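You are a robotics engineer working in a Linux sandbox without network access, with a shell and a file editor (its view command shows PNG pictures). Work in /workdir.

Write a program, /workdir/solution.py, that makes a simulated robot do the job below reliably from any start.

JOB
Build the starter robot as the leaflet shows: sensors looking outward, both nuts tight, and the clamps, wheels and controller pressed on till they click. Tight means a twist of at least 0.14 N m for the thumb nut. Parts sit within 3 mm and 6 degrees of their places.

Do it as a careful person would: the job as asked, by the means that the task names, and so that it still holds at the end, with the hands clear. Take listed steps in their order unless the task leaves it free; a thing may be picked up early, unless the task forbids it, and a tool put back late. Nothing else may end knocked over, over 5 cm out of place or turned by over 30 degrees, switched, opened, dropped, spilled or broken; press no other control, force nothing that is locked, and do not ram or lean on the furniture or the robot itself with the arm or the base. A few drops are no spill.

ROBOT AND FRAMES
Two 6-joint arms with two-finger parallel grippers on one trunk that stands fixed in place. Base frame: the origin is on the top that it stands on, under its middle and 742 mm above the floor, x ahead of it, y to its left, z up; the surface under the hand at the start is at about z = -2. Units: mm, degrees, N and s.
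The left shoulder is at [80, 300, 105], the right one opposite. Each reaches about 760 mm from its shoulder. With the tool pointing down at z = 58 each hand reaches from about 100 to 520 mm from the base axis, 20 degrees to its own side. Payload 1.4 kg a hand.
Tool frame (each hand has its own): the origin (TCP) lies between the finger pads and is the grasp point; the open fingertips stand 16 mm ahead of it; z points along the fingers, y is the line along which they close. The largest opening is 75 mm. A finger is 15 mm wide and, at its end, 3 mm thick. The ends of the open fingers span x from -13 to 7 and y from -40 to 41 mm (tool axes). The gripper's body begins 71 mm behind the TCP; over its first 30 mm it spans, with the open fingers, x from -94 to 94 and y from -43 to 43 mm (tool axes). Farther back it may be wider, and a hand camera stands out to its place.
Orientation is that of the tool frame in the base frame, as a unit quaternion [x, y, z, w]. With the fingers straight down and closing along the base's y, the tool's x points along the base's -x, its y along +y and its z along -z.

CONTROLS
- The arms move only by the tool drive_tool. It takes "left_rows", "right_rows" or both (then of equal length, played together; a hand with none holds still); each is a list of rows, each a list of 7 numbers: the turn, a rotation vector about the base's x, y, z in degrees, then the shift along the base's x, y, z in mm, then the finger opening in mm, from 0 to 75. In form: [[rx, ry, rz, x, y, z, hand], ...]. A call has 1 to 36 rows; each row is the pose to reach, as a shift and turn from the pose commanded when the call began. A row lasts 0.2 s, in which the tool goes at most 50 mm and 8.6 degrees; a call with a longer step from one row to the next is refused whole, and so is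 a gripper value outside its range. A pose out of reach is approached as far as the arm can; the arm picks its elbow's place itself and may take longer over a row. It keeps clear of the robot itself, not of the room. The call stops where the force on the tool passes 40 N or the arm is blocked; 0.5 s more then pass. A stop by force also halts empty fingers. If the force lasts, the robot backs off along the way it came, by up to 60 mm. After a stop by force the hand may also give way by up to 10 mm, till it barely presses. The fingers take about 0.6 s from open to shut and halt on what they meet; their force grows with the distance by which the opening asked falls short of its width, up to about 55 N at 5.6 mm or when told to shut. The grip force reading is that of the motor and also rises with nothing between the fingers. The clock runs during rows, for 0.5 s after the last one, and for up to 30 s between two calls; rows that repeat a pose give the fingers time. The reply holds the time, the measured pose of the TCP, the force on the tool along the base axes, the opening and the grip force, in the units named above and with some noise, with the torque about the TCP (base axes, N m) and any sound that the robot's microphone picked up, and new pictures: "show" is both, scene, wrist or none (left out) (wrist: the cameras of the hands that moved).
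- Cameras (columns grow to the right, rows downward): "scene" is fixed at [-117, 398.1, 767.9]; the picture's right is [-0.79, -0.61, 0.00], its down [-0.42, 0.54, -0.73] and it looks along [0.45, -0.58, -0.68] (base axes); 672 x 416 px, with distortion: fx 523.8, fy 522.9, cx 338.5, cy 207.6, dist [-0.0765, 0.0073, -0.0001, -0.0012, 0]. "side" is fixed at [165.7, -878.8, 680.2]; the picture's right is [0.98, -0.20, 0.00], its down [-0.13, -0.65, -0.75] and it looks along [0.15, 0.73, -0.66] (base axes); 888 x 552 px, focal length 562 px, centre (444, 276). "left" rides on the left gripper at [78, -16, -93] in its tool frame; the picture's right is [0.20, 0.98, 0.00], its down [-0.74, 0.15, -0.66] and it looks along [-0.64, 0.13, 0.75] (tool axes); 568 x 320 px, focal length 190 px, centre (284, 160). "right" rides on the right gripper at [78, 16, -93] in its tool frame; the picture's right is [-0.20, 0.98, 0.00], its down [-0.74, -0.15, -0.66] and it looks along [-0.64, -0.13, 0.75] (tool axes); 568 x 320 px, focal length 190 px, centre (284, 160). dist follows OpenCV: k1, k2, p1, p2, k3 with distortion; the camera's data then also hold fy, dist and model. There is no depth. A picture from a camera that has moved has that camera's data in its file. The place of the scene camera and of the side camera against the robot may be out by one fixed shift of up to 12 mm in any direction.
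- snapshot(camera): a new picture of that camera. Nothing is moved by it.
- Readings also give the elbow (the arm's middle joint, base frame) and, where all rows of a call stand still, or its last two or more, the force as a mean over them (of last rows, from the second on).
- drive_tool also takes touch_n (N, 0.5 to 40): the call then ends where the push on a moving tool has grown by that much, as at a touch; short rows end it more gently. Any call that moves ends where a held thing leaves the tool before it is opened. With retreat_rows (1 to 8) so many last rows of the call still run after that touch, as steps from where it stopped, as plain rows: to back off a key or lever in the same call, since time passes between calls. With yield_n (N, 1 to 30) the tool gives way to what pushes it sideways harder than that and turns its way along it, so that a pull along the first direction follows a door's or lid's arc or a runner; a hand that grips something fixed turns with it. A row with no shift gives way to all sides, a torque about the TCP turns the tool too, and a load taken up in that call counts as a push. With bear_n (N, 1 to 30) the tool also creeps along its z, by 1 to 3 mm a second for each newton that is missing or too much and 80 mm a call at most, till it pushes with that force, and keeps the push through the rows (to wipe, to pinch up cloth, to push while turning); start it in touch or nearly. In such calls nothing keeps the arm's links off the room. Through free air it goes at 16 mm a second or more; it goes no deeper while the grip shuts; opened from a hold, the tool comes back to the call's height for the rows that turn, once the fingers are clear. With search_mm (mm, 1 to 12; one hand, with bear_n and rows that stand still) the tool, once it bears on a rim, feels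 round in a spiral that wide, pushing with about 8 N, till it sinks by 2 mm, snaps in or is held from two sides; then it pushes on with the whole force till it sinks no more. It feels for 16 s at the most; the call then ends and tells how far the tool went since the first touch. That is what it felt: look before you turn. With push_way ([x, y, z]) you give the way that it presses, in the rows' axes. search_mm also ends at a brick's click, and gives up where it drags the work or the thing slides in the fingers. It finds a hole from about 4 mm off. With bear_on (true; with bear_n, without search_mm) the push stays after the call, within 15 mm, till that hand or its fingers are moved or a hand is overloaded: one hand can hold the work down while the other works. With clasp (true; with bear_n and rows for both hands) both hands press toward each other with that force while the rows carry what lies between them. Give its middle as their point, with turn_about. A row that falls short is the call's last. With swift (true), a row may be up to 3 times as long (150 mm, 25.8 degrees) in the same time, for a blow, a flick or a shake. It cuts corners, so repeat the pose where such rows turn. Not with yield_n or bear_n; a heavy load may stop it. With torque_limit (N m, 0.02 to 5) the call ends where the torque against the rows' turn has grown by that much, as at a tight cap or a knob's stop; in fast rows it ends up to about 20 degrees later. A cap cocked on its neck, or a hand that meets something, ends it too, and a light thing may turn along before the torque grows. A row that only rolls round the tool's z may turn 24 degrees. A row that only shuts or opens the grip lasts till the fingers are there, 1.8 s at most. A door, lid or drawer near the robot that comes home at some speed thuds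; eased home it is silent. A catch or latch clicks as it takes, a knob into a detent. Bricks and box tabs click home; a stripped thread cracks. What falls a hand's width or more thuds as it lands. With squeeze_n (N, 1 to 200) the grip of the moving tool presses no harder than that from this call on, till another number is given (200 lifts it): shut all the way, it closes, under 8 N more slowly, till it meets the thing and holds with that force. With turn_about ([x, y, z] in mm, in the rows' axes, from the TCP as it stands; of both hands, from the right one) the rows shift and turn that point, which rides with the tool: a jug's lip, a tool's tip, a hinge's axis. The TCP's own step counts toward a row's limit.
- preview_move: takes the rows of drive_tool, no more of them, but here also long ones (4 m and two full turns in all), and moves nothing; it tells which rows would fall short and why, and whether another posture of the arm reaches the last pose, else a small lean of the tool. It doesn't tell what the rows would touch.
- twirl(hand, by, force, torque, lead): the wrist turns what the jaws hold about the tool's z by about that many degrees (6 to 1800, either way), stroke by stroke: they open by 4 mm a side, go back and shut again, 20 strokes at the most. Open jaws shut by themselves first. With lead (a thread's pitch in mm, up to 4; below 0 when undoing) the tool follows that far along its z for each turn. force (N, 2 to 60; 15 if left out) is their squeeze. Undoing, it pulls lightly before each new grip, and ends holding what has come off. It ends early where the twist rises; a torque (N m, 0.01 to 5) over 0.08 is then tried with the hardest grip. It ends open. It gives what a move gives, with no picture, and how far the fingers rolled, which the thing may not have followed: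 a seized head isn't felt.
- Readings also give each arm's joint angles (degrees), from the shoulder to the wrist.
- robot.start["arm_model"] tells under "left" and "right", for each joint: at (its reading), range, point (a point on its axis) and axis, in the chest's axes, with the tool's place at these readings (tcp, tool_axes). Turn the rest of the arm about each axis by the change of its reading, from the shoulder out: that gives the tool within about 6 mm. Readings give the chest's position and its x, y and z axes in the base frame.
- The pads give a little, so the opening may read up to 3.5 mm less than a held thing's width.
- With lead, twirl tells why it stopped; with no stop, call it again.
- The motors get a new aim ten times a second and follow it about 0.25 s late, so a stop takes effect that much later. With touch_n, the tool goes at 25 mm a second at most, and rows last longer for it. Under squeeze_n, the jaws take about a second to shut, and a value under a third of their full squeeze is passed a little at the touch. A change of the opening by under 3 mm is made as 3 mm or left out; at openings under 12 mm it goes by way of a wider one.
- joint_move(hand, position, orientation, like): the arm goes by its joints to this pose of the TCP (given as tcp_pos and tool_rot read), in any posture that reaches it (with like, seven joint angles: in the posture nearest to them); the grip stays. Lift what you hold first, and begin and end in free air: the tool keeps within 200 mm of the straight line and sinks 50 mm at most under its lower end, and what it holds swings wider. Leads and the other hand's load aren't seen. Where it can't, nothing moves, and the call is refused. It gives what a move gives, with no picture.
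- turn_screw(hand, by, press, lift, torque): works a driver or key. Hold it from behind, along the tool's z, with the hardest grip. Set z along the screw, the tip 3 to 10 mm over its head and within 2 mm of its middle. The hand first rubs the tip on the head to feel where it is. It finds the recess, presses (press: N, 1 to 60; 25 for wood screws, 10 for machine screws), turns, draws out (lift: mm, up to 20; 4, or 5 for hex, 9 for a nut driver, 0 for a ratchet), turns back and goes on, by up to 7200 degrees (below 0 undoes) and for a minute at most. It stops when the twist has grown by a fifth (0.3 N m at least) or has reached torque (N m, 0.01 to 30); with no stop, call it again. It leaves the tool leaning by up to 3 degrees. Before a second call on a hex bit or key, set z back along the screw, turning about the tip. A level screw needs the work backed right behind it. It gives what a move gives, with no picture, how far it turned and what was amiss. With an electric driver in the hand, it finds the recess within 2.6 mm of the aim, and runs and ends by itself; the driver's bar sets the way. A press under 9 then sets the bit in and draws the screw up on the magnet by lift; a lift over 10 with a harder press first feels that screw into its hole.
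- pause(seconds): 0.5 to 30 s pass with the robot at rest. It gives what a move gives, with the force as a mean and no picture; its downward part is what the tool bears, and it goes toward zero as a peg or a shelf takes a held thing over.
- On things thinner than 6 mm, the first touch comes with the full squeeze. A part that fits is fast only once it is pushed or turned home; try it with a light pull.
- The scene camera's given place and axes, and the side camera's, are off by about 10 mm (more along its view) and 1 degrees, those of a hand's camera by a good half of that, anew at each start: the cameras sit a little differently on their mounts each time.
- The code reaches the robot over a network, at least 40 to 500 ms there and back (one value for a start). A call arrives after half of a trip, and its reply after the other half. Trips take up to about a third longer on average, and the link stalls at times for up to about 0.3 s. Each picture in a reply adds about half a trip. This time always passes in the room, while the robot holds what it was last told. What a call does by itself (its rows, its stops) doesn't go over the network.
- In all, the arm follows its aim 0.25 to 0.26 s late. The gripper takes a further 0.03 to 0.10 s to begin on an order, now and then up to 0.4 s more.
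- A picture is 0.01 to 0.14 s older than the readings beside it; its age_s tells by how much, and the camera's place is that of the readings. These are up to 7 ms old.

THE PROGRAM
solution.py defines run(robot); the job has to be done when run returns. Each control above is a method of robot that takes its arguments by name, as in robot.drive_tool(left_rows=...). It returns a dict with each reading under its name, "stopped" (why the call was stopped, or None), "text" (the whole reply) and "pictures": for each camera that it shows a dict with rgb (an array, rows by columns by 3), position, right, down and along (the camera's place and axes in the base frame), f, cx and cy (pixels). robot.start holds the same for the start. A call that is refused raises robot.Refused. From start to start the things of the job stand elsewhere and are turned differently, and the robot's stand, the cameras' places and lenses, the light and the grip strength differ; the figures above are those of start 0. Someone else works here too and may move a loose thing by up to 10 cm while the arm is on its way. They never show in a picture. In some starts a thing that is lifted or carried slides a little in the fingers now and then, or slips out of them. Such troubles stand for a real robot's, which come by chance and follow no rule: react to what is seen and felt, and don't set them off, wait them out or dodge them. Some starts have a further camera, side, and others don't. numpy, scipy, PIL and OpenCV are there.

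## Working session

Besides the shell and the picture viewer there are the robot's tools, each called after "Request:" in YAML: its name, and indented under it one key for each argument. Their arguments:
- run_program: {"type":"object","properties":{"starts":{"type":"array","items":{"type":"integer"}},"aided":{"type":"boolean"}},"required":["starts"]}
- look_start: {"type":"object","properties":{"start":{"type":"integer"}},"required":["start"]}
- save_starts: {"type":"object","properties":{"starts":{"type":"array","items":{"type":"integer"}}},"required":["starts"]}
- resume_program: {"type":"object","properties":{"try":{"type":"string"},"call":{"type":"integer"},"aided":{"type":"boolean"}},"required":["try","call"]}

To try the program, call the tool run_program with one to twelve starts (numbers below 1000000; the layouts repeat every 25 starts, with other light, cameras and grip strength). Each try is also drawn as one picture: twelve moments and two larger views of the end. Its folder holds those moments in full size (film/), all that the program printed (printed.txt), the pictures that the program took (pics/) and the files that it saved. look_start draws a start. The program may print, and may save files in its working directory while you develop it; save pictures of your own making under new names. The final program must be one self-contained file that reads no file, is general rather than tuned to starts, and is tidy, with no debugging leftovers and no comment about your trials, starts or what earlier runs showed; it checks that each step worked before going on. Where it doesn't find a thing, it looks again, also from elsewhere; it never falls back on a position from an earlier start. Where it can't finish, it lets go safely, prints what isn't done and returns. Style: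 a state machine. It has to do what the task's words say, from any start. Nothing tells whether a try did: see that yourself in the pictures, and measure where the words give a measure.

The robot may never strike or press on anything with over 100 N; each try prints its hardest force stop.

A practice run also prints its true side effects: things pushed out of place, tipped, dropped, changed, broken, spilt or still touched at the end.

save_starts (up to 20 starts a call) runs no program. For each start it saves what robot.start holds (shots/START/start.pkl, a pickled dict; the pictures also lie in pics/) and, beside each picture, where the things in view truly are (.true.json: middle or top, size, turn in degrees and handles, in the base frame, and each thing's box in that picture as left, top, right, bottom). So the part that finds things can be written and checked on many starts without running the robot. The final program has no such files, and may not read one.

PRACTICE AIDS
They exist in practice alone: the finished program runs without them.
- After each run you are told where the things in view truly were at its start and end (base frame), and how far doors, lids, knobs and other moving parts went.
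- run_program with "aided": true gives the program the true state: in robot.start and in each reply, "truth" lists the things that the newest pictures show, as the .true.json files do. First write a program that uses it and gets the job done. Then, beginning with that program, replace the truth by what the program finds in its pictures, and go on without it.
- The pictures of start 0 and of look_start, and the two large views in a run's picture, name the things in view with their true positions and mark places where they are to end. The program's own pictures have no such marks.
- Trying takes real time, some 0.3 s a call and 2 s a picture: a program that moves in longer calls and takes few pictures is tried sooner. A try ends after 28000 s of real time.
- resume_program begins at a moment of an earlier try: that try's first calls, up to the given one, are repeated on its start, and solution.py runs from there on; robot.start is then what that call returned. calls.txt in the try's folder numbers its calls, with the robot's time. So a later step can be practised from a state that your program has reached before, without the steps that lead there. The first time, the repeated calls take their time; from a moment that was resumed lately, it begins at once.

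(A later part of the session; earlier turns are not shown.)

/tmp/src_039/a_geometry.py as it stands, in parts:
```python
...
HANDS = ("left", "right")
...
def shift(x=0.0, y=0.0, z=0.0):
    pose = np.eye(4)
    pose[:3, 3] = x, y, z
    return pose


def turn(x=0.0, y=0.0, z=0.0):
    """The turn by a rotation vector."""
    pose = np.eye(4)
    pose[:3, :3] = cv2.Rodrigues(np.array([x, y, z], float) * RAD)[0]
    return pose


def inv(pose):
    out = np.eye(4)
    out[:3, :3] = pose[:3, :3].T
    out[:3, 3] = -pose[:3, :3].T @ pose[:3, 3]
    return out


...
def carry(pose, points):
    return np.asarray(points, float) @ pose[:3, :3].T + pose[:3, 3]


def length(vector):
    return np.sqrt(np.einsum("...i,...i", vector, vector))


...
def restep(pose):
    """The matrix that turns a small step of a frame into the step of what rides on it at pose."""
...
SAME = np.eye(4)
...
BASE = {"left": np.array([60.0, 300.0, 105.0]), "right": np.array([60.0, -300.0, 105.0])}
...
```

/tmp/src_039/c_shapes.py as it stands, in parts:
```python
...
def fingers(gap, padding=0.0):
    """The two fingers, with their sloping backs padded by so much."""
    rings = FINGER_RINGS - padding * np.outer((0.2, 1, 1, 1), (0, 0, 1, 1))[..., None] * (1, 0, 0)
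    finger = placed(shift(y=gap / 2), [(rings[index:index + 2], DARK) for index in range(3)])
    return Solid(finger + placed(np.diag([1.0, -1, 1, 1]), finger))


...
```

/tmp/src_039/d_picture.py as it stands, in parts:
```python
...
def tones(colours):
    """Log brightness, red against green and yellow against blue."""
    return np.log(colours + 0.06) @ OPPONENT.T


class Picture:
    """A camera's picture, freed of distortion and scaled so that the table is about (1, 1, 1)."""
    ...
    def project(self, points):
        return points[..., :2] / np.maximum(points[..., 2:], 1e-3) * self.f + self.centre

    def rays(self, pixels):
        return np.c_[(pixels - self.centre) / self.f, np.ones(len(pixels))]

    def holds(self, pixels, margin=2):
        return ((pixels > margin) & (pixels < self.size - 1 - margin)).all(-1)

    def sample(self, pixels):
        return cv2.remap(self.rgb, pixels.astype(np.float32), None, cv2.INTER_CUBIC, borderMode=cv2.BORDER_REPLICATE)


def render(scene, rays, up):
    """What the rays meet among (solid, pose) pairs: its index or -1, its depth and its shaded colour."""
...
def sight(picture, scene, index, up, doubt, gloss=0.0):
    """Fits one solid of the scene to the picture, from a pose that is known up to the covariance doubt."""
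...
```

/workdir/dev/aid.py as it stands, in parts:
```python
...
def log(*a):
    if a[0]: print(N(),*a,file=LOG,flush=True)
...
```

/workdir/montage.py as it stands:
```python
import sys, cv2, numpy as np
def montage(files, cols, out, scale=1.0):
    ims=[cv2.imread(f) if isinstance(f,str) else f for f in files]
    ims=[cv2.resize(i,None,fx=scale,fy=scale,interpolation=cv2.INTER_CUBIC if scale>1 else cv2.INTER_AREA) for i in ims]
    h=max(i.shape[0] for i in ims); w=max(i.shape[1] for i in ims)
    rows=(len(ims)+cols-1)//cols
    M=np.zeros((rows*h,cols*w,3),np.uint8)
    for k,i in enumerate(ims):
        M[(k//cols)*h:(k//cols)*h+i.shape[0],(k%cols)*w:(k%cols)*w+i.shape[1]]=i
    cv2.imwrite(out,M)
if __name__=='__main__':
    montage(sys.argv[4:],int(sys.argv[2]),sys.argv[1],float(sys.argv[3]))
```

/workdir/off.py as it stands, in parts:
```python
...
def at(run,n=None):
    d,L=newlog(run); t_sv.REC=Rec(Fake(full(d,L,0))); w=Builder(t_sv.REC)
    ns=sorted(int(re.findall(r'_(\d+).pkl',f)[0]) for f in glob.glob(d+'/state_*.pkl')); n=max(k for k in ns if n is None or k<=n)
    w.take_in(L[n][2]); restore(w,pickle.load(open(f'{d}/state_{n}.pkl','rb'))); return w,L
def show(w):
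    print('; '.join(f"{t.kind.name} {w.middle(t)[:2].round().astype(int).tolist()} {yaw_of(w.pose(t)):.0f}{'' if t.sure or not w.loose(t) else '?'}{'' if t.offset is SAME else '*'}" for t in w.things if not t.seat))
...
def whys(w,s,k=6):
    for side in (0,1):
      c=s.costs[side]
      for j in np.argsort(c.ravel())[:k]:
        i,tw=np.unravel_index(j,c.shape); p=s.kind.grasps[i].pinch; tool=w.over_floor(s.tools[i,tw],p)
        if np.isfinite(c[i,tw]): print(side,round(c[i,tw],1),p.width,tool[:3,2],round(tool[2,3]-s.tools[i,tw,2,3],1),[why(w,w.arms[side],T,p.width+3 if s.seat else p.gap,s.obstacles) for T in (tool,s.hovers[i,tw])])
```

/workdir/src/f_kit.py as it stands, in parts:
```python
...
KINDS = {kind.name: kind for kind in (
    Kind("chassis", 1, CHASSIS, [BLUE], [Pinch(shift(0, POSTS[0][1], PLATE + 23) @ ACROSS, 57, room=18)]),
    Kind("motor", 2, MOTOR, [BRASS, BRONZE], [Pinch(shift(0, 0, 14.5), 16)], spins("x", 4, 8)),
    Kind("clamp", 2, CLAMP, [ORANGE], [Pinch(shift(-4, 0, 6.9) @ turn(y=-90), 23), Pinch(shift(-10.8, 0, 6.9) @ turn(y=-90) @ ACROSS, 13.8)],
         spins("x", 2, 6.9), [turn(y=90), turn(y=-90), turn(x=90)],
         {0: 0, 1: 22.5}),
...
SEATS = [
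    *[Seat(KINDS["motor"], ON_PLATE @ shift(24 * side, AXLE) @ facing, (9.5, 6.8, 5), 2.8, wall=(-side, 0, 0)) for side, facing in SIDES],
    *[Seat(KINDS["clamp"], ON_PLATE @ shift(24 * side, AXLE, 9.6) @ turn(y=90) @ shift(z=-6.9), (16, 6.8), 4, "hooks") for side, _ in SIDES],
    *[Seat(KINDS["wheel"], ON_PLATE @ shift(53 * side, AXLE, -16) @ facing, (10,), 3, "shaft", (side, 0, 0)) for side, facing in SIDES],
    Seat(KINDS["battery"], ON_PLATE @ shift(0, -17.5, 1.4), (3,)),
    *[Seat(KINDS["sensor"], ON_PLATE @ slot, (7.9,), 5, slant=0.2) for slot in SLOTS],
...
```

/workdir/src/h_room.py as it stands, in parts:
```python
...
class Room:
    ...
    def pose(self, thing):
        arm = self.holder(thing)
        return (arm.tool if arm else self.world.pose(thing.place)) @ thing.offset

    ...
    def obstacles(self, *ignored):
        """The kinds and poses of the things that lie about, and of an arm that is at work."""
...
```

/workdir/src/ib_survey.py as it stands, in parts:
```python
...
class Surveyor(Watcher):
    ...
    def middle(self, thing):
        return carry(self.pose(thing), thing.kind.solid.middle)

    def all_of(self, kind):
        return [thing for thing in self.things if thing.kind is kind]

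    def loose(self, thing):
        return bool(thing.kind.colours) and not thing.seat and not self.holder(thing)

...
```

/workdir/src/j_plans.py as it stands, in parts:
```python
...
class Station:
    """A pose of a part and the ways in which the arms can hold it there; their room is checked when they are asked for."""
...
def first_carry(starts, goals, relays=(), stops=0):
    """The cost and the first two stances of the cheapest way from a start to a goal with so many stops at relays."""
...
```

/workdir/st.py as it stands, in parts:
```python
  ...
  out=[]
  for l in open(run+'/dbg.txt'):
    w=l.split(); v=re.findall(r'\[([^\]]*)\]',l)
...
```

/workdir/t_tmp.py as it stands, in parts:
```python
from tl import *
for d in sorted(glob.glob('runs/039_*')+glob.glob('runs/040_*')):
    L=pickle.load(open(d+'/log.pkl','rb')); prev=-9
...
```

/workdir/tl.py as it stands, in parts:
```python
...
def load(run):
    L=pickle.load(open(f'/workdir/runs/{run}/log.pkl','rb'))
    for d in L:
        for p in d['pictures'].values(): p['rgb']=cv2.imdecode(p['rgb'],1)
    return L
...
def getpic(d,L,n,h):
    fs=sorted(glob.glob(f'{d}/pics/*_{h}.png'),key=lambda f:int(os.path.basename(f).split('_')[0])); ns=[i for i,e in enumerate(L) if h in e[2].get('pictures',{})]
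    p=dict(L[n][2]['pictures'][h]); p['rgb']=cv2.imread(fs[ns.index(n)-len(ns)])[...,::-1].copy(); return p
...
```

View /tmp/m.png

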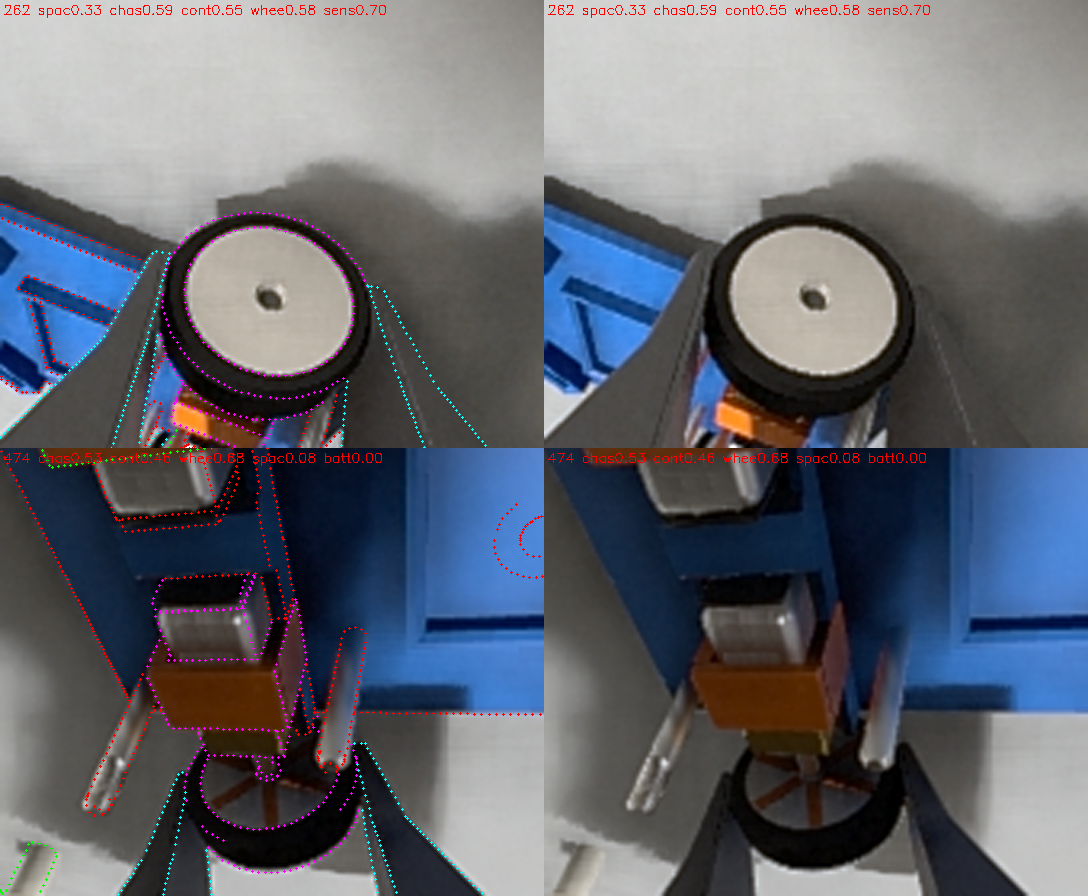

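```bash
cd /workdir && cat src/ia_spotting.py src/ib_survey.py
```

```text
# ------------------------------------------------------------------ spotting parts in a picture

GRID, FARTHEST = 1.5, 340.0


@dataclass(eq=False)
class Find:
    """A part that a picture seems to show: how it rests, its pose in the camera, and how well it fits."""
    kind: Kind
    rest: np.ndarray
    pose: np.ndarray
    fit: float
    support: float = 0.0
    hue: float = 0.0
    shown: float = 0.0
    lead: float = 0.0

    @property
    def score(self):
        return self.support + 0.5 * self.hue + 0.3 * self.fit - 0.08 * (self.rest is not SAME)

    @property
    def middle(self):
        return carry(self.pose, self.kind.solid.middle)


class Overhead:
    """A picture redrawn on a level grid just over the table, in tones against the bare table around."""

    def __init__(self, picture, camera, table, scene, area):
        self.picture, self.camera, self.table, self.scene = picture, camera, table, scene
        steps = np.arange(-FARTHEST - 60, FARTHEST + 60, GRID)
        self.points = np.dstack(np.meshgrid(steps + camera[0, 3], steps + camera[1, 3], table + 10, indexing="ij"))
        seen = carry(inv(camera), self.points)
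        pixels = picture.project(seen)
        self.rays = seen / np.maximum(seen[..., 2:], 1)
        self.area = area(self.points)
        free = picture.holds(pixels) & (length(seen) < FARTHEST + 60) & (self.area > 0.1)
        free[free] = render(scene, self.rays[free], camera[2, :3])[0] < 0
        self.free = ndimage.binary_erosion(free, iterations=2)
        tone = tones(np.maximum(picture.sample(pixels), 0))
        bare = (self.free & (length(tone[..., 1:] - 0.04) < 0.16) & (tone[..., 0] > -1.2)).astype(np.float32)[..., None]
        around = cv2.blur(tone * bare, (71, 71)) / (cv2.blur(bare, (71, 71))[..., None] + 1e-4)
        filled = np.clip(np.where(bare, tone, around) * 100 + 160, 0, 255).astype(np.uint8)
        self.tone = tone - (cv2.medianBlur(filled, 31).astype(np.float32) - 159.5) / 100
        light = self.tone[..., 0]
        detail = cv2.GaussianBlur((light - cv2.GaussianBlur(light, None, 2)) ** 2, None, 1.5)
        hue = length(self.tone[..., 1:])
        self.oddness = (light / np.where(light > 0, 0.12, 0.3)) ** 2 + (hue / 0.09) ** 2 + np.minimum(detail / 0.035 ** 2, 4)
        self.layers = np.dstack([self.tone, np.minimum(self.oddness, 8), self.free]).reshape(-1, 5).T.astype(np.float32, order="C")

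    def gain(self, cells, expected):
        """Up to 1, how much better than the bare table an expected tone explains these cells; light and gloss may alter it."""
        light, red, yellow, oddness, free = self.layers.take(cells[0] * len(self.free) + cells[1], axis=1, mode="clip")
        misfit = (((light - expected[..., 0]) / 0.42) ** 2 +
                  ((red - expected[..., 1]) ** 2 + (yellow - expected[..., 2]) ** 2) / (0.09 + 0.3 * length(expected[..., 1:])) ** 2)
        return np.clip((oddness - 2 - misfit) / 4, -0.5, 1) * free

    def shows(self, point):
        """From 0 to 1, how plainly a part at this point of the camera's frame would be seen."""
        eye, way = self.camera[:3, 3], self.camera[:3, :3] @ point
        x, y = ((eye + way * (self.points[0, 0, 2] - eye[2]) / way[2] - self.points[0, 0])[:2] / GRID).astype(int).clip(8, len(self.free) - 8)
        return self.free[x - 8:x + 8, y - 8:y + 8].all() * np.clip((FARTHEST - length(point)) / 120, 0, 1)

    def clutter(self, points):
        """For each point, the shares of the table round it that don't look bare, and that are shown at all."""
        near = self.free & (length(self.points - self.camera[:3, 3]) < FARTHEST)
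        shares = cv2.blur(np.dstack([near & (self.oddness > 4), near]).astype(np.float32), (17, 17))
        return shares[tuple(((points - self.points[0, 0])[:, :2] / GRID).astype(int).clip(0, len(near) - 1).T)].T

    def seeds(self, kind):
        """The cells round which most has the colours of this kind."""
        odd, likeness = np.nonzero(self.free & (self.oddness > 2)), np.zeros(self.free.shape, np.float32)
        likeness[odd] = np.max([self.gain(odd, tones(np.array(colour))) for colour in kind.colours], 0).clip(0)
        size = kind.solid.radius / GRID
        likeness = cv2.GaussianBlur(likeness, None, size / 3.5)
        peaks = np.argwhere((likeness == cv2.dilate(likeness, np.ones((int(size) + 4,) * 2))) & (likeness > 0.14))
        return sorted(peaks, key=lambda cell: -likeness[tuple(cell)] * self.area[tuple(cell)] ** 2)[:kind.count + 4]

    def template(self, kind, pose, seed, stride, reach):
        """The cells near a seed that a part at this pose in the camera covers, and its tones there."""
        patch = np.clip(seed[:, None] + stride * np.mgrid[-reach:reach + 1, -reach:reach + 1].reshape(2, -1), 0, len(self.free) - 1)
        owner, _, colour = render([(kind.solid, pose)], self.rays[tuple(patch)], self.camera[2, :3])
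        return patch[:, owner == 0], tones(colour[owner == 0]).astype(np.float32)

    def on_table(self, kind, rest, yaw, ray):
        """The pose in the camera of a part that rests on the table with its middle on this ray."""
        level, eye, way = turn(z=yaw) @ rest, self.camera[:3, 3], self.camera[:3, :3] @ ray
        middle = carry(level, kind.solid.middle)
        return inv(self.camera) @ shift(*(eye + way * (self.table + middle[2] - eye[2]) / way[2] - middle)) @ level

    def match(self, kind, rest, yaw, seed):
        """The best place near a seed for a part that rests and is turned like this."""
        stride = max(round(kind.solid.radius / 16), 1)
        cells, expected = self.template(kind, self.on_table(kind, rest, yaw, self.rays[tuple(seed)]), seed, stride, 18)
        moves = np.clip(seed[:, None] + stride * np.mgrid[-5:6, -5:6].reshape(2, -1), 0, len(self.free) - 1) - seed[:, None]
        gains = self.gain(cells[:, None] + moves[..., None], expected).sum(1)
        ray = self.rays[tuple(seed + moves[:, gains.argmax()])]
        return Find(kind, rest, self.on_table(kind, rest, yaw, ray), gains.max() / (len(expected) + 10))

    def refine(self, find, seed):
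        """Fits the edges of a find, and measures how far its hues agree and how much of it is shown."""
        solid = find.kind.solid
        about = restep(shift(*-carry(self.camera, find.middle)) @ self.camera @ find.pose)
        spread = np.array([1.5, 1.5, 7, solid.radius / 9, solid.radius / 9, 3])
        seen = sight(self.picture, [(solid, find.pose), *self.scene], 0, self.camera[2, :3], about * spread ** 2 @ about.T)
        find.pose, find.support = seen.pose, min(seen.support, 1.35 * seen.weakest) * seen.count / (seen.count + 4)
        cells, expected = self.template(find.kind, find.pose, seed, 1, int(1.5 * solid.radius))
        free = self.free[tuple(cells)]
        one, other = (tone[free, 1:] * np.minimum(1.5 * np.exp(tone[free, :1]), 1) for tone in (expected, self.tone[tuple(cells)]))
        find.hue = 1 - 2 * ((one - other) ** 2).sum() / ((one ** 2).sum() + (other ** 2).sum() + 0.02 * len(one) + 1e-6)
        find.shown = free.sum() / (len(free) + 1)
        return find

    def finds(self, kind, rests):
        """The best find at each seed, with its lead over other ways in which the part might lie there."""
        for seed in self.seeds(kind):
            peaks = []
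            for rest in rests:
                ring = [self.match(kind, rest, yaw, seed) for yaw in np.arange(0, kind.period(rest), 15)]
                top = np.argmax([find.fit for find in ring])
                tops = [find for index, find in enumerate(ring) if find.fit >= max(ring[index - 1].fit, ring[index + 1 - len(ring)].fit)]
                if ring[top].fit > 0.12:
                    peaks += {*sorted(tops, key=lambda find: -find.fit)[:3], ring[top - len(ring) // 2]}
            peaks.sort(key=lambda find: -find.fit)
            if max((self.refine(find, seed).support for find in peaks[:2 * len(rests)]), default=0) > 0.15:
                peaks = peaks[:2 * len(rests)] + [self.refine(find, seed) for find in peaks[2 * len(rests):]]
                best, *others = sorted(peaks, key=lambda find: -find.score)
                rivals = [find.score for find in others if kind.turned(inv(best.pose) @ find.pose) > 25]
                best.lead = min(best.score - max(rivals, default=0), 0.3)
                yield best


# ------------------------------------------------------------------ looking over the table

CELLS = np.mgrid[-90:900:25, -750:751:25, 10:11].reshape(3, -1).T.astype(float)
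NARROW = 14.0
CLEAR_FIND, LEAFLET_FOUND = 0.38, 150


def stated_camera(data):
    pose = shift(*data["position"])
    pose[:3, :3] = Rotation.from_matrix(np.c_[data["right"], data["down"], data["along"]]).as_matrix()
    return pose


def around(point, width):
    """A bell of height 1 over the cells of the table."""
    return np.exp(-0.5 * (length(CELLS[:, :2] - point[:2]) / width) ** 2)


class Surveyor(Watcher):
    def __init__(self, robot):
        super().__init__(robot)
        self.leaflet, self.unseen, self.upset, self.fitted = None, np.ones(len(CELLS)), set(), []
        self.odd, self.shown = np.zeros((2, len(CELLS)))
        self.views = [(arm, arm.joints, Picture(robot.start["pictures"][arm.hand])) for arm in self.arms]
        for arm, _, picture in self.views:
            self.find_mount(arm, [(picture, arm.gap, arm.camera[2, :3])])

    def middle(self, thing):
        return carry(self.pose(thing), thing.kind.solid.middle)

    def all_of(self, kind):
        return [thing for thing in self.things if thing.kind is kind]

    def loose(self, thing):
        return bool(thing.kind.colours) and not thing.seat and not self.holder(thing)

    def forget(self, thing):
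        """Drops what is known of a thing and of what is fitted on it, and draws the next looks to where it was."""
        self.unseen += 3 * around(self.middle(thing), 70)
        gone = [thing] + self.fitted * (thing.kind is KINDS["chassis"])
        self.things = [other for other in self.things if other not in gone]

    def unexplained(self):
        """For each cell of the table, how much of it doesn't look bare though no known thing is near."""
        outlines = np.vstack([carry(self.pose(thing), thing.kind.skeleton) for thing in self.things if not self.holder(thing)])
        return self.odd / (self.shown + 0.3) * (KDTree(outlines[:, :2]).query(CELLS[:, :2])[0] > 25)

    def hand_views(self):
        return [(picture, self.world.tool(arm.hand, joints) @ arm.mount) for arm, joints, picture in self.views]

    def locate_leaflet(self):
        """Finds the leaflet in the first pictures, or else with the arms tucked in and turned to and fro."""
        fixed = [data for camera, data in self.robot.start["pictures"].items() if camera not in HANDS]
        for swing in (None, 0, 35, -35, 70):
            for arm in self.arms * (swing is not None):
                goal = folded(self.views[HANDS.index(arm.hand)][1][0] + max(swing, 0) * INWARD[arm.hand], roll=swing)
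                reply = self.follow(arm, postures_between(arm.hand, arm.joints, goal, 30), NARROW, show="both")
                self.views.append((arm, arm.joints, Picture(reply["pictures"][arm.hand])))
                fixed[0] = reply["pictures"]["scene"]
            pose, score = find_leaflet([(Picture(data), stated_camera(data)) for data in fixed] + self.hand_views())
            if score > LEAFLET_FOUND:
                self.leaflet, self.leeway = self.add(KINDS["leaflet"], SAME, pose, 0), 45
                return
        raise Trouble("the leaflet was not found")

    def leave_leaflet(self, arm):
        """Takes a hand that starts near the leaflet straight away from its side or its face, and draws the arm in."""
        def spare(joints):
            return self.clearance(arm, self.world.tool(arm.hand, joints), arm.gap, self.obstacles())

        if spare(arm.joints) < 10:
            leaflet = self.pose(self.leaflet)
            along, back, _ = carry(inv(leaflet), arm.tool[:3, 3])
            away = leaflet[:3, :3] @ ((55 * np.sign(along), -8, 0) if back > 20 else (0, -50, 0))
            arm.move(shift(*away) @ arm.tool, 12, opening=NARROW)
            goal = max((folded(arm.joints[0], fold) for fold in (DRAWN_IN, TUCKED)), key=spare)
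            self.follow(arm, postures_between(arm.hand, arm.joints, goal, 25))

    def leaflet_shown(self, picture, camera):
        """How much of the leaflet's print a hand's camera has before it, above the fingers."""
        view = inv(camera) @ self.pose(self.leaflet) @ turn(x=60)
        points = carry(view, np.mgrid[-200:201:40, 20:300:40, 0:1].reshape(3, -1).T)
        shown = (points[:, 2] > 20) & picture.holds(picture.project(points)) & (points[:, 1] < np.abs(points[:, 0]))
        return shown @ np.clip(-unit(points) @ view[:3, 2], 0, 0.5)

    def refine_leaflet(self, leeway):
        """Fits the leaflet to the best views of it; from then on the arms give it this leeway."""
        views = sorted(self.hand_views(), key=lambda view: -self.leaflet_shown(*view))
        pose, score = find_leaflet(views[:7], self.pose(self.leaflet))
        if score > LEAFLET_FOUND:
            self.world.put(self.leaflet.place, pose, 0)
            self.leeway = min(self.leeway, leeway)
        log("leaflet", pose[:2, 3], round(yaw_of(pose)), round(score))

    def kit_area(self, points):
        """How likely a part is to lie at these points: the kit is spread in front of the leaflet and beside it."""
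        along, back, _ = np.moveaxis(carry(inv(self.pose(self.leaflet)), points), -1, 0)
        return (np.clip((590 - np.abs(along)) / 170, 0, 1) * np.clip((560 + back) / 160, 0, 1) *
                (back < np.where(np.abs(along) < 200, 20, 170)))

    def sharpness(self, arm, tool):
        """For each cell of the table, how well the hand's camera shows it from this pose, from 0 to 1."""
        picture, view, hand = self.views[HANDS.index(arm.hand)][2], inv(tool @ arm.mount), inv(arm.mount)
        points = carry(view, CELLS)
        seen = (points[:, 2] > 20) & picture.holds(picture.project(points), 22) & (length(points) < FARTHEST + 40)
        scene = [(fingers(NARROW + 10), hand), (fingers(0), hand), (housing(arm.hand, NARROW), hand), (FOOTED, view),
                 (LEAFLET, view @ self.pose(self.leaflet))]
        seen[seen] = render(scene, points[seen] / points[seen, 2:], np.zeros(3))[0] < 0
        return seen * np.clip((FARTHEST + 40 - length(points)) / 150, 0, 1)

    def viewpoints(self):
        """The poses from which the table can be looked at, each with its arm and what it shows of the table and of the leaflet."""
        found, obstacles = [], self.obstacles()
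        stances = [(reach, 105, 0, roll) for reach in (170, 250, 330, 410) for roll in (-100, -50, 0, 50, 100)]
        stances += [(reach, height, tilt, roll) for reach, height, tilt in ((490, 105, -15), (580, 105, -35)) for roll in (-80, -35, 0, 35, 80)]
        for arm, swing, (reach, height, tilt, roll) in itertools.product(self.arms, range(-75, 106, 15), stances):
            tool = (shift(*BASE[arm.hand][:2], height) @ turn(z=swing * INWARD[arm.hand]) @ shift(reach) @
                    turn(y=tilt) @ DOWN @ turn(z=roll))
            if (self.kit_area(tool[:3, 3]) > 0 and joint_room(arm.joints_for(tool)) > 2 and
                    self.clearance(arm, tool, NARROW, obstacles) > 12):
                found.append((arm, tool, np.r_[self.sharpness(arm, tool), self.leaflet_shown(self.views[0][2], tool @ arm.mount)]))
        return found

    def spot(self, arm, picture):
        """The clear finds of a picture, no two at one place, and the kinds looked for; doubtful ones draw the next looks."""
        chassis = KINDS["chassis"]
        built = [thing for thing in self.things if thing.seat or self.holder(thing) or thing is self.leaflet]
        built += self.all_of(chassis) * any(thing.seat for thing in built)
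        robot = [(FOOTED, inv(arm.camera)), (HAND.solid, inv(arm.camera) @ self.other(arm).tool)]
        view = Overhead(picture, arm.camera, self.world.table, self.scene(arm, built) + robot, self.kit_area)
        kinds = [kind for kind in KINDS.values() if kind.colours and sum(thing.kind is kind for thing in built) < kind.count]
        if self.fitted and chassis in kinds:
            pieces = CHASSIS.pieces + [piece for thing in self.fitted for piece in placed(thing.offset, thing.kind.solid.pieces)]
            colours = [BLUE, *{thing.kind.colours[0] for thing in self.fitted} - {BLACK, CREAM}]
            finds = [replace(find, kind=chassis, support=find.support * (1 + len(self.fitted) / 60))
                     for find in view.finds(replace(chassis, solid=Solid(pieces), colours=colours), [SAME])]
            kinds = [chassis]
        else:
            finds = [find for kind in kinds for find in view.finds(kind, kind.rests if kind in self.upset else [SAME])]
        clear = []
        for find in sorted(finds, key=lambda find: -find.score - find.support - min(find.kind.solid.radius, 30) / 100):
            if any(length(unit(find.middle) * length(other.middle) - other.middle) <
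                   0.75 * max(find.kind.solid.radius, min(other.kind.solid.radius, 45)) for other in clear):
                continue
            if find.support > CLEAR_FIND and find.shown > 0.7 and find.hue > 0:
                clear.append(find)
            elif find.support > 0.3 and find.hue > 0.3 and len(self.all_of(find.kind)) < find.kind.count:
                self.unseen *= 1 + 3 * around(carry(arm.camera, find.middle), 20)
        return clear, view, kinds

    def surprise(self, arm, find, thing):
        """The slopes, weight and size of the turn and shift from where a thing is expected to a find."""
        middle, found = self.middle(thing), arm.camera @ find.pose
        slopes = self.world.slopes(arm.hand, arm.joints, thing.place, shift(*middle))[2:]
        sight_line, period = np.r_[0, unit(carry(arm.camera, find.middle) - arm.camera[:3, 3])], thing.kind.period(find.rest)
        yaw = (yaw_of(found @ inv(self.pose(thing))) + period / 2) % period - period / 2
        alike = find.rest is thing.offset and abs(yaw) < 30
        weight = np.diag([alike * (period > 45) / 7 ** 2, *[1 / 2.5 ** 2] * 3]) - np.outer(sight_line, sight_line) / 2.51 ** 2
        return slopes, weight, np.r_[yaw, carry(arm.camera, find.middle) - middle], alike

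    def oddness(self, arm, find, thing):
        slopes, weight, miss, _ = self.surprise(arm, find, thing)
        return miss @ np.linalg.solve(np.eye(4) + weight @ slopes @ self.world.cov @ slopes.T, weight @ miss)

    def credit(self, arm, find, thing):
        """Learns from a find that shows this thing."""
        slopes, weight, miss, alike = self.surprise(arm, find, thing)
        self.world.learn(slopes, weight, weight @ miss)
        worth = np.clip((find.support - 0.3) / 0.15, 0, 1.5) * min(250 / length(find.middle), 1) ** 2
        thing.belief, thing.lead = min(thing.belief + worth, 2.3), min(thing.lead + (1 if alike else -1) * find.lead * worth, 0.3)
        if thing.lead < 0:
            thing.offset, thing.lead = find.rest, -thing.lead
            self.world.put(thing.place, arm.camera @ find.pose @ inv(find.rest), (3, 3, 7))

    def scan(self, arm, reply):
        """Takes in the parts that the picture of a reply shows, and doubts those that it should show and doesn't."""
        picture = Picture(reply["pictures"][arm.hand])
        self.views.append((arm, arm.joints, picture))
        self.unseen *= 1 - 0.8 * self.sharpness(arm, arm.tool)
        finds, view, kinds = self.spot(arm, picture)
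        self.odd, self.shown = view.clutter(CELLS) + (self.odd, self.shown)
        missed = [thing for thing in self.things if self.loose(thing) and thing.kind in kinds]
        while finds:
            pairs = [(self.oddness(arm, find, thing), find, thing) for find in finds for thing in missed if thing.kind is find.kind]
            oddness, find, thing = min(pairs + [(20, finds[0], None)], key=lambda pair: pair[0])
            finds.remove(find)
            missed = [other for other in missed if other is not thing]
            self.credit(arm, find, thing or self.add(find.kind, find.rest, arm.camera @ find.pose, (200, 200, 40)))
        for thing in missed:
            thing.belief -= 0.7 * view.shows(carry(inv(arm.camera), self.middle(thing)))
        self.weed(missed)

    def weed(self, missed):
        """Forgets things that are disbelieved, one too many of their kind, or a piece of a larger one."""
        for kind in KINDS.values():
            ranked = sorted(self.all_of(kind), key=lambda thing: -thing.belief - 9 * (not self.loose(thing)) + 0.1 * (thing in missed))
            larger = [other for other in self.things if other.kind.solid.radius > kind.solid.radius + 5 and other.belief > 1]
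            for index, thing in enumerate(ranked):
                within = any(other.kind.solid.distance(carry(inv(self.pose(other)), [self.middle(thing)]), 9) < 3 and
                             (other not in missed or thing in missed) for other in larger)
                if self.loose(thing) and (thing.belief < 0 or within or (index >= kind.count and ranked[kind.count - 1].sure)):
                    self.things.remove(thing)

    def lacking(self, kinds):
        return [kind for kind in kinds if sum(thing.sure for thing in self.all_of(kind)) < kind.count]

    def at_hand(self, kind):
        """Whether a loose part of this kind is known for sure."""
        return any(thing.sure and self.loose(thing) for thing in self.all_of(kind))

    def survey(self, kinds, looks):
        """Looks from one place after another till a part of this one kind, or all parts of these kinds, are known for sure."""
        used = []
        for count in range(looks):
            if not self.lacking(kinds) or (len(kinds) == 1 and self.at_hand(*kinds)):
                break
            if self.leeway and count in (3, 6, 10):
                self.refine_leaflet(60 / count)
            if count in (0, 3, 6, 10):
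                viewpoints = self.viewpoints()
            interest = self.unseen * self.kit_area(CELLS) * np.maximum(40 * self.unexplained() - 5, 1)
            interest *= any(len(self.all_of(kind)) < kind.count for kind in kinds)
            interest += sum(4 * around(self.middle(thing), 15) for thing in self.things if thing.kind in kinds and not thing.sure)
            interest = np.r_[interest, 3 * (self.leeway > 30)]
            arm, tool, _ = max(viewpoints, key=lambda view: view[2] @ interest * all(length(apart(view[1], old)) > 30 for old in used))
            used.append(tool)
            with contextlib.suppress(Trouble):
                self.scan(arm, self.travel(arm, arm.joints_for(tool), None if arm.held else NARROW, show="wrist"))
```

```bash
cd /workdir && cat > t_flip.py <<'E'
from tl import *
def colour_fit(pic,sc,i,up):
    so,P=sc[i]; c=pic.project(carry(P,so.corners)); lo,hi=c.min(0),c.max(0)
    px=np.mgrid[lo[0]:hi[0]:40j,lo[1]:hi[1]:40j].reshape(2,-1).T; px=px[pic.holds(px)]
    o,_,col=render(sc,pic.rays(px),up); k=o==i
    e,s=tones(col[k]),tones(np.maximum(pic.sample(px[k][None])[0],0))
    return e,s
R=collections.defaultdict(list)
for d in sorted(glob.glob('runs/039_*')+glob.glob('runs/040_*')+glob.glob('runs/03[0-4]_*')):
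    L=pickle.load(open(d+'/log.pkl','rb'))
    for l in open(d+'/dbg.txt'):
        w=l.split()
        if len(w)>2 and w[1]=='plan': kind=w[2]
        if len(w)>2 and w[1]=='picked' and kind in sys.argv[1:]:
            ns=[n for n in range(int(w[0])-14,int(w[0])) if n>=0 and 'look' in L[n][2].get('notes',{})][-4:-1]; out=[]
            for n in ns:
                lk=L[n][2]['notes']['look']; pic=Picture(getpic(d,L,n,lk[0]))
                it=[(k,P) for k,P,_ in lk[3] if k in KINDS and P[2,3]>30 and length(P[:3,3])<300]
                sc=[(KINDS[k].solid,P) for k,P in it]+[(fingers(lk[1]),inv(lk[2]))]
                C=[P for k,P,_ in lk[3] if k=='chassis'][0]
                i=min([i for i,(k,P) in enumerate(it) if k==kind],key=lambda i:length(carry(lk[2]@it[i][1],sc[i][0].middle)[:2]))
                so,P=sc[i]
                if kind=='wheel':
                    e,s=colour_fit(pic,sc,i,C[:3,2]); k=e[:,0]>-.9
                    out.append(f"{'S' if inv(P)[0,3]>0 else 'p'}{k.sum()} "+(f"{np.percentile(s[k,1],92)-np.percentile(s[k,1],30):.2f}" if k.sum()>5 else '-'))
                    continue
                ab=restep(shift(*-so.middle)); D=ab@np.diag([.7,.7,3,1.5,1.5,1])**2@ab.T; v=[]
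                for F in (SAME,shift(*so.middle)@turn(z=180)@shift(*-so.middle)):
                    sc[i]=(so,P@F); s=sight(pic,sc,i,C[:3,2],D,gloss=.6); v.append(s.support)
                out.append(f'{v[0]:.2f}/{v[1]:.2f}')
            R[kind].append(f"{d[5:].replace('start','')}:{w[0]} "+' '.join(out))
for k,v in R.items(): print(k,*v,sep=' | ')
E
python3 t_flip.py wheel deck controller sensor
```

```text
wheel | 039_19:449 p553 0.03 p571 0.02 p586 0.02 | 039_3:213 p476 0.02 p505 0.02 p533 0.02 | 039_3:249 p553 0.01 p583 0.01 p605 0.02 | 040_0:228 p449 0.02 p478 0.02 p517 0.02 | 040_0:259 p453 0.02 p486 0.02 p516 0.01 | 040_12:250 p550 0.02 p566 0.02 p587 0.02 | 040_12:298 p319 0.01 p354 0.01 p403 0.01 | 040_8:223 p453 0.02 p477 0.02 p510 0.02 | 040_8:257 S627 0.02 S646 0.02 S671 0.02 | 040_8:464 p549 0.50 p578 0.54 p599 0.59 | 040_8:665 p617 0.51 p637 0.51 p651 0.56
sensor | 039_3:323 0.60/0.35 0.57/0.35 0.57/0.32 | 039_3:354 0.66/0.33 0.62/0.28 0.60/0.31 | 039_3:374 0.59/0.11 0.64/0.14 0.61/0.15 | 040_0:320 0.49/0.30 0.57/0.37 0.53/0.42 | 040_0:347 0.68/0.35 0.72/0.33 0.71/0.34 | 040_12:360 0.54/0.25 0.58/0.18 0.57/0.15 | 040_12:388 0.54/0.34 0.54/0.31 0.51/0.31 | 040_12:416 0.58/0.33 0.67/0.33 0.63/0.29 | 040_12:433 0.60/0.36 0.48/0.29 0.57/0.25
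deck | 040_1:183 0.63/0.42 0.61/0.39 0.57/0.39 | 040_1:200 0.69/0.45 0.69/0.44 0.70/0.44 | 040_10:216 0.52/0.31 0.52/0.32 0.51/0.31 | 040_12:623 0.57/0.37 0.56/0.35 0.58/0.37 | 040_16:216 0.62/0.41 0.60/0.38 0.61/0.38 | 040_22:421 0.68/0.45 0.69/0.47 0.67/0.44 | 040_22:441 0.58/0.39 0.59/0.42 0.62/0.41 | 040_5:242 0.50/0.34 0.50/0.34 0.48/0.31
controller | 040_16:589 0.53/0.31 0.51/0.30 0.45/0.26
```

```bash
cd /workdir && cat > t_tmp.py <<'E'
from off import *
for run,kind in (('040_start0','sensor'),('040_start12','controller'),('040_start22','controller')):
    if run=='040_start22': SEATS[:]=[s for s in SEATS if s.kind.name not in ('motor','clamp','wheel','sensor')]
    w,L=at(run); show(w); k=KINDS[kind]
    for t in w.all_of(k):
        if w.loose(t):
            s=Station(w,k,w.pose(t),w.obstacles(t)); print(run,first_carry([s],[s])[0],[round(length(w.middle(t)[:2]-BASE[h][:2])) for h in HANDS]); whys(w,s,3)
    print(w.arms[0].held,w.arms[1].held)
E
python3 t_tmp.py 2>&1 | cut -c1-330
```

```text
leaflet [623, -180] -80; nut [460, -184] 7; controller [400, -156] -160; spacer [385, -109] 11; chassis [309, -243] -8; deck [406, 22] -83; spacer [463, -368] -3; spacer [491, -401] 7; sensor [547, -443] 174; spacer [224, -342] -5; nut [352, -571] 15; strip [403, -480] 93; wheel stand [257, -413] -115; wheel stand [156, -91] 76
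040_start0 inf [888, 507]
None None
leaflet [532, 148] -82; strip [310, -175] 97; controller [141, 322] 10; wheel stand [209, 283] 86; wheel stand [191, -92] -63; deck stand [300, 371] -78; chassis [355, 33] 164
040_start12 inf [84, 628]
0 3.4 13.6 [ 0.1 -0.4 -0.9] 0.0 [(-20.3, []), (-12.1, [])]
0 3.7 13.6 [ 0.  -0.2 -1. ] 0.0 [(-26.2, []), (-23.3, [])]
0 3.8 13.6 [ 0.1 -0.5 -0.8] 0.0 [(-14.9, []), (-7.8, [])]
1 44.4 13.6 [-0.1  0.7 -0.7] 0.0 [(-26.3, []), (-21.7, [])]
None None
leaflet [625, 28] -82; strip [402, -289] 96; motor [302, -100] -105; sensor [429, -104] -144; wheel [267, -224] -82; sensor [481, -180] -35; motor [200, -49] 121; sensor [165, -217] -52; clamp [298, 107] 149; clamp [305, 179] -101; chassis [210, 178] -0; controller [542, 284] -94; wheel [157, 126] 88; deck stand [401, 228] -101
040_start22 inf [482, 758]
0 0.3 13.6 [ 0.2 -0.  -1. ] 0.0 [(8.7, [('leaflet', -23.6)]), (22.0, [('leaflet', -21.6)])]
0 1.3 13.6 [ 0.4 -0.  -0.9] 0.0 [(7.9, [('leaflet', -20.0)]), (22.0, [('leaflet', -4.2)])]
0 2.8 13.6 [ 0.6 -0.  -0.8] 0.0 [(7.4, [('leaflet', -15.4)]), (22.0, [])]
None None
```

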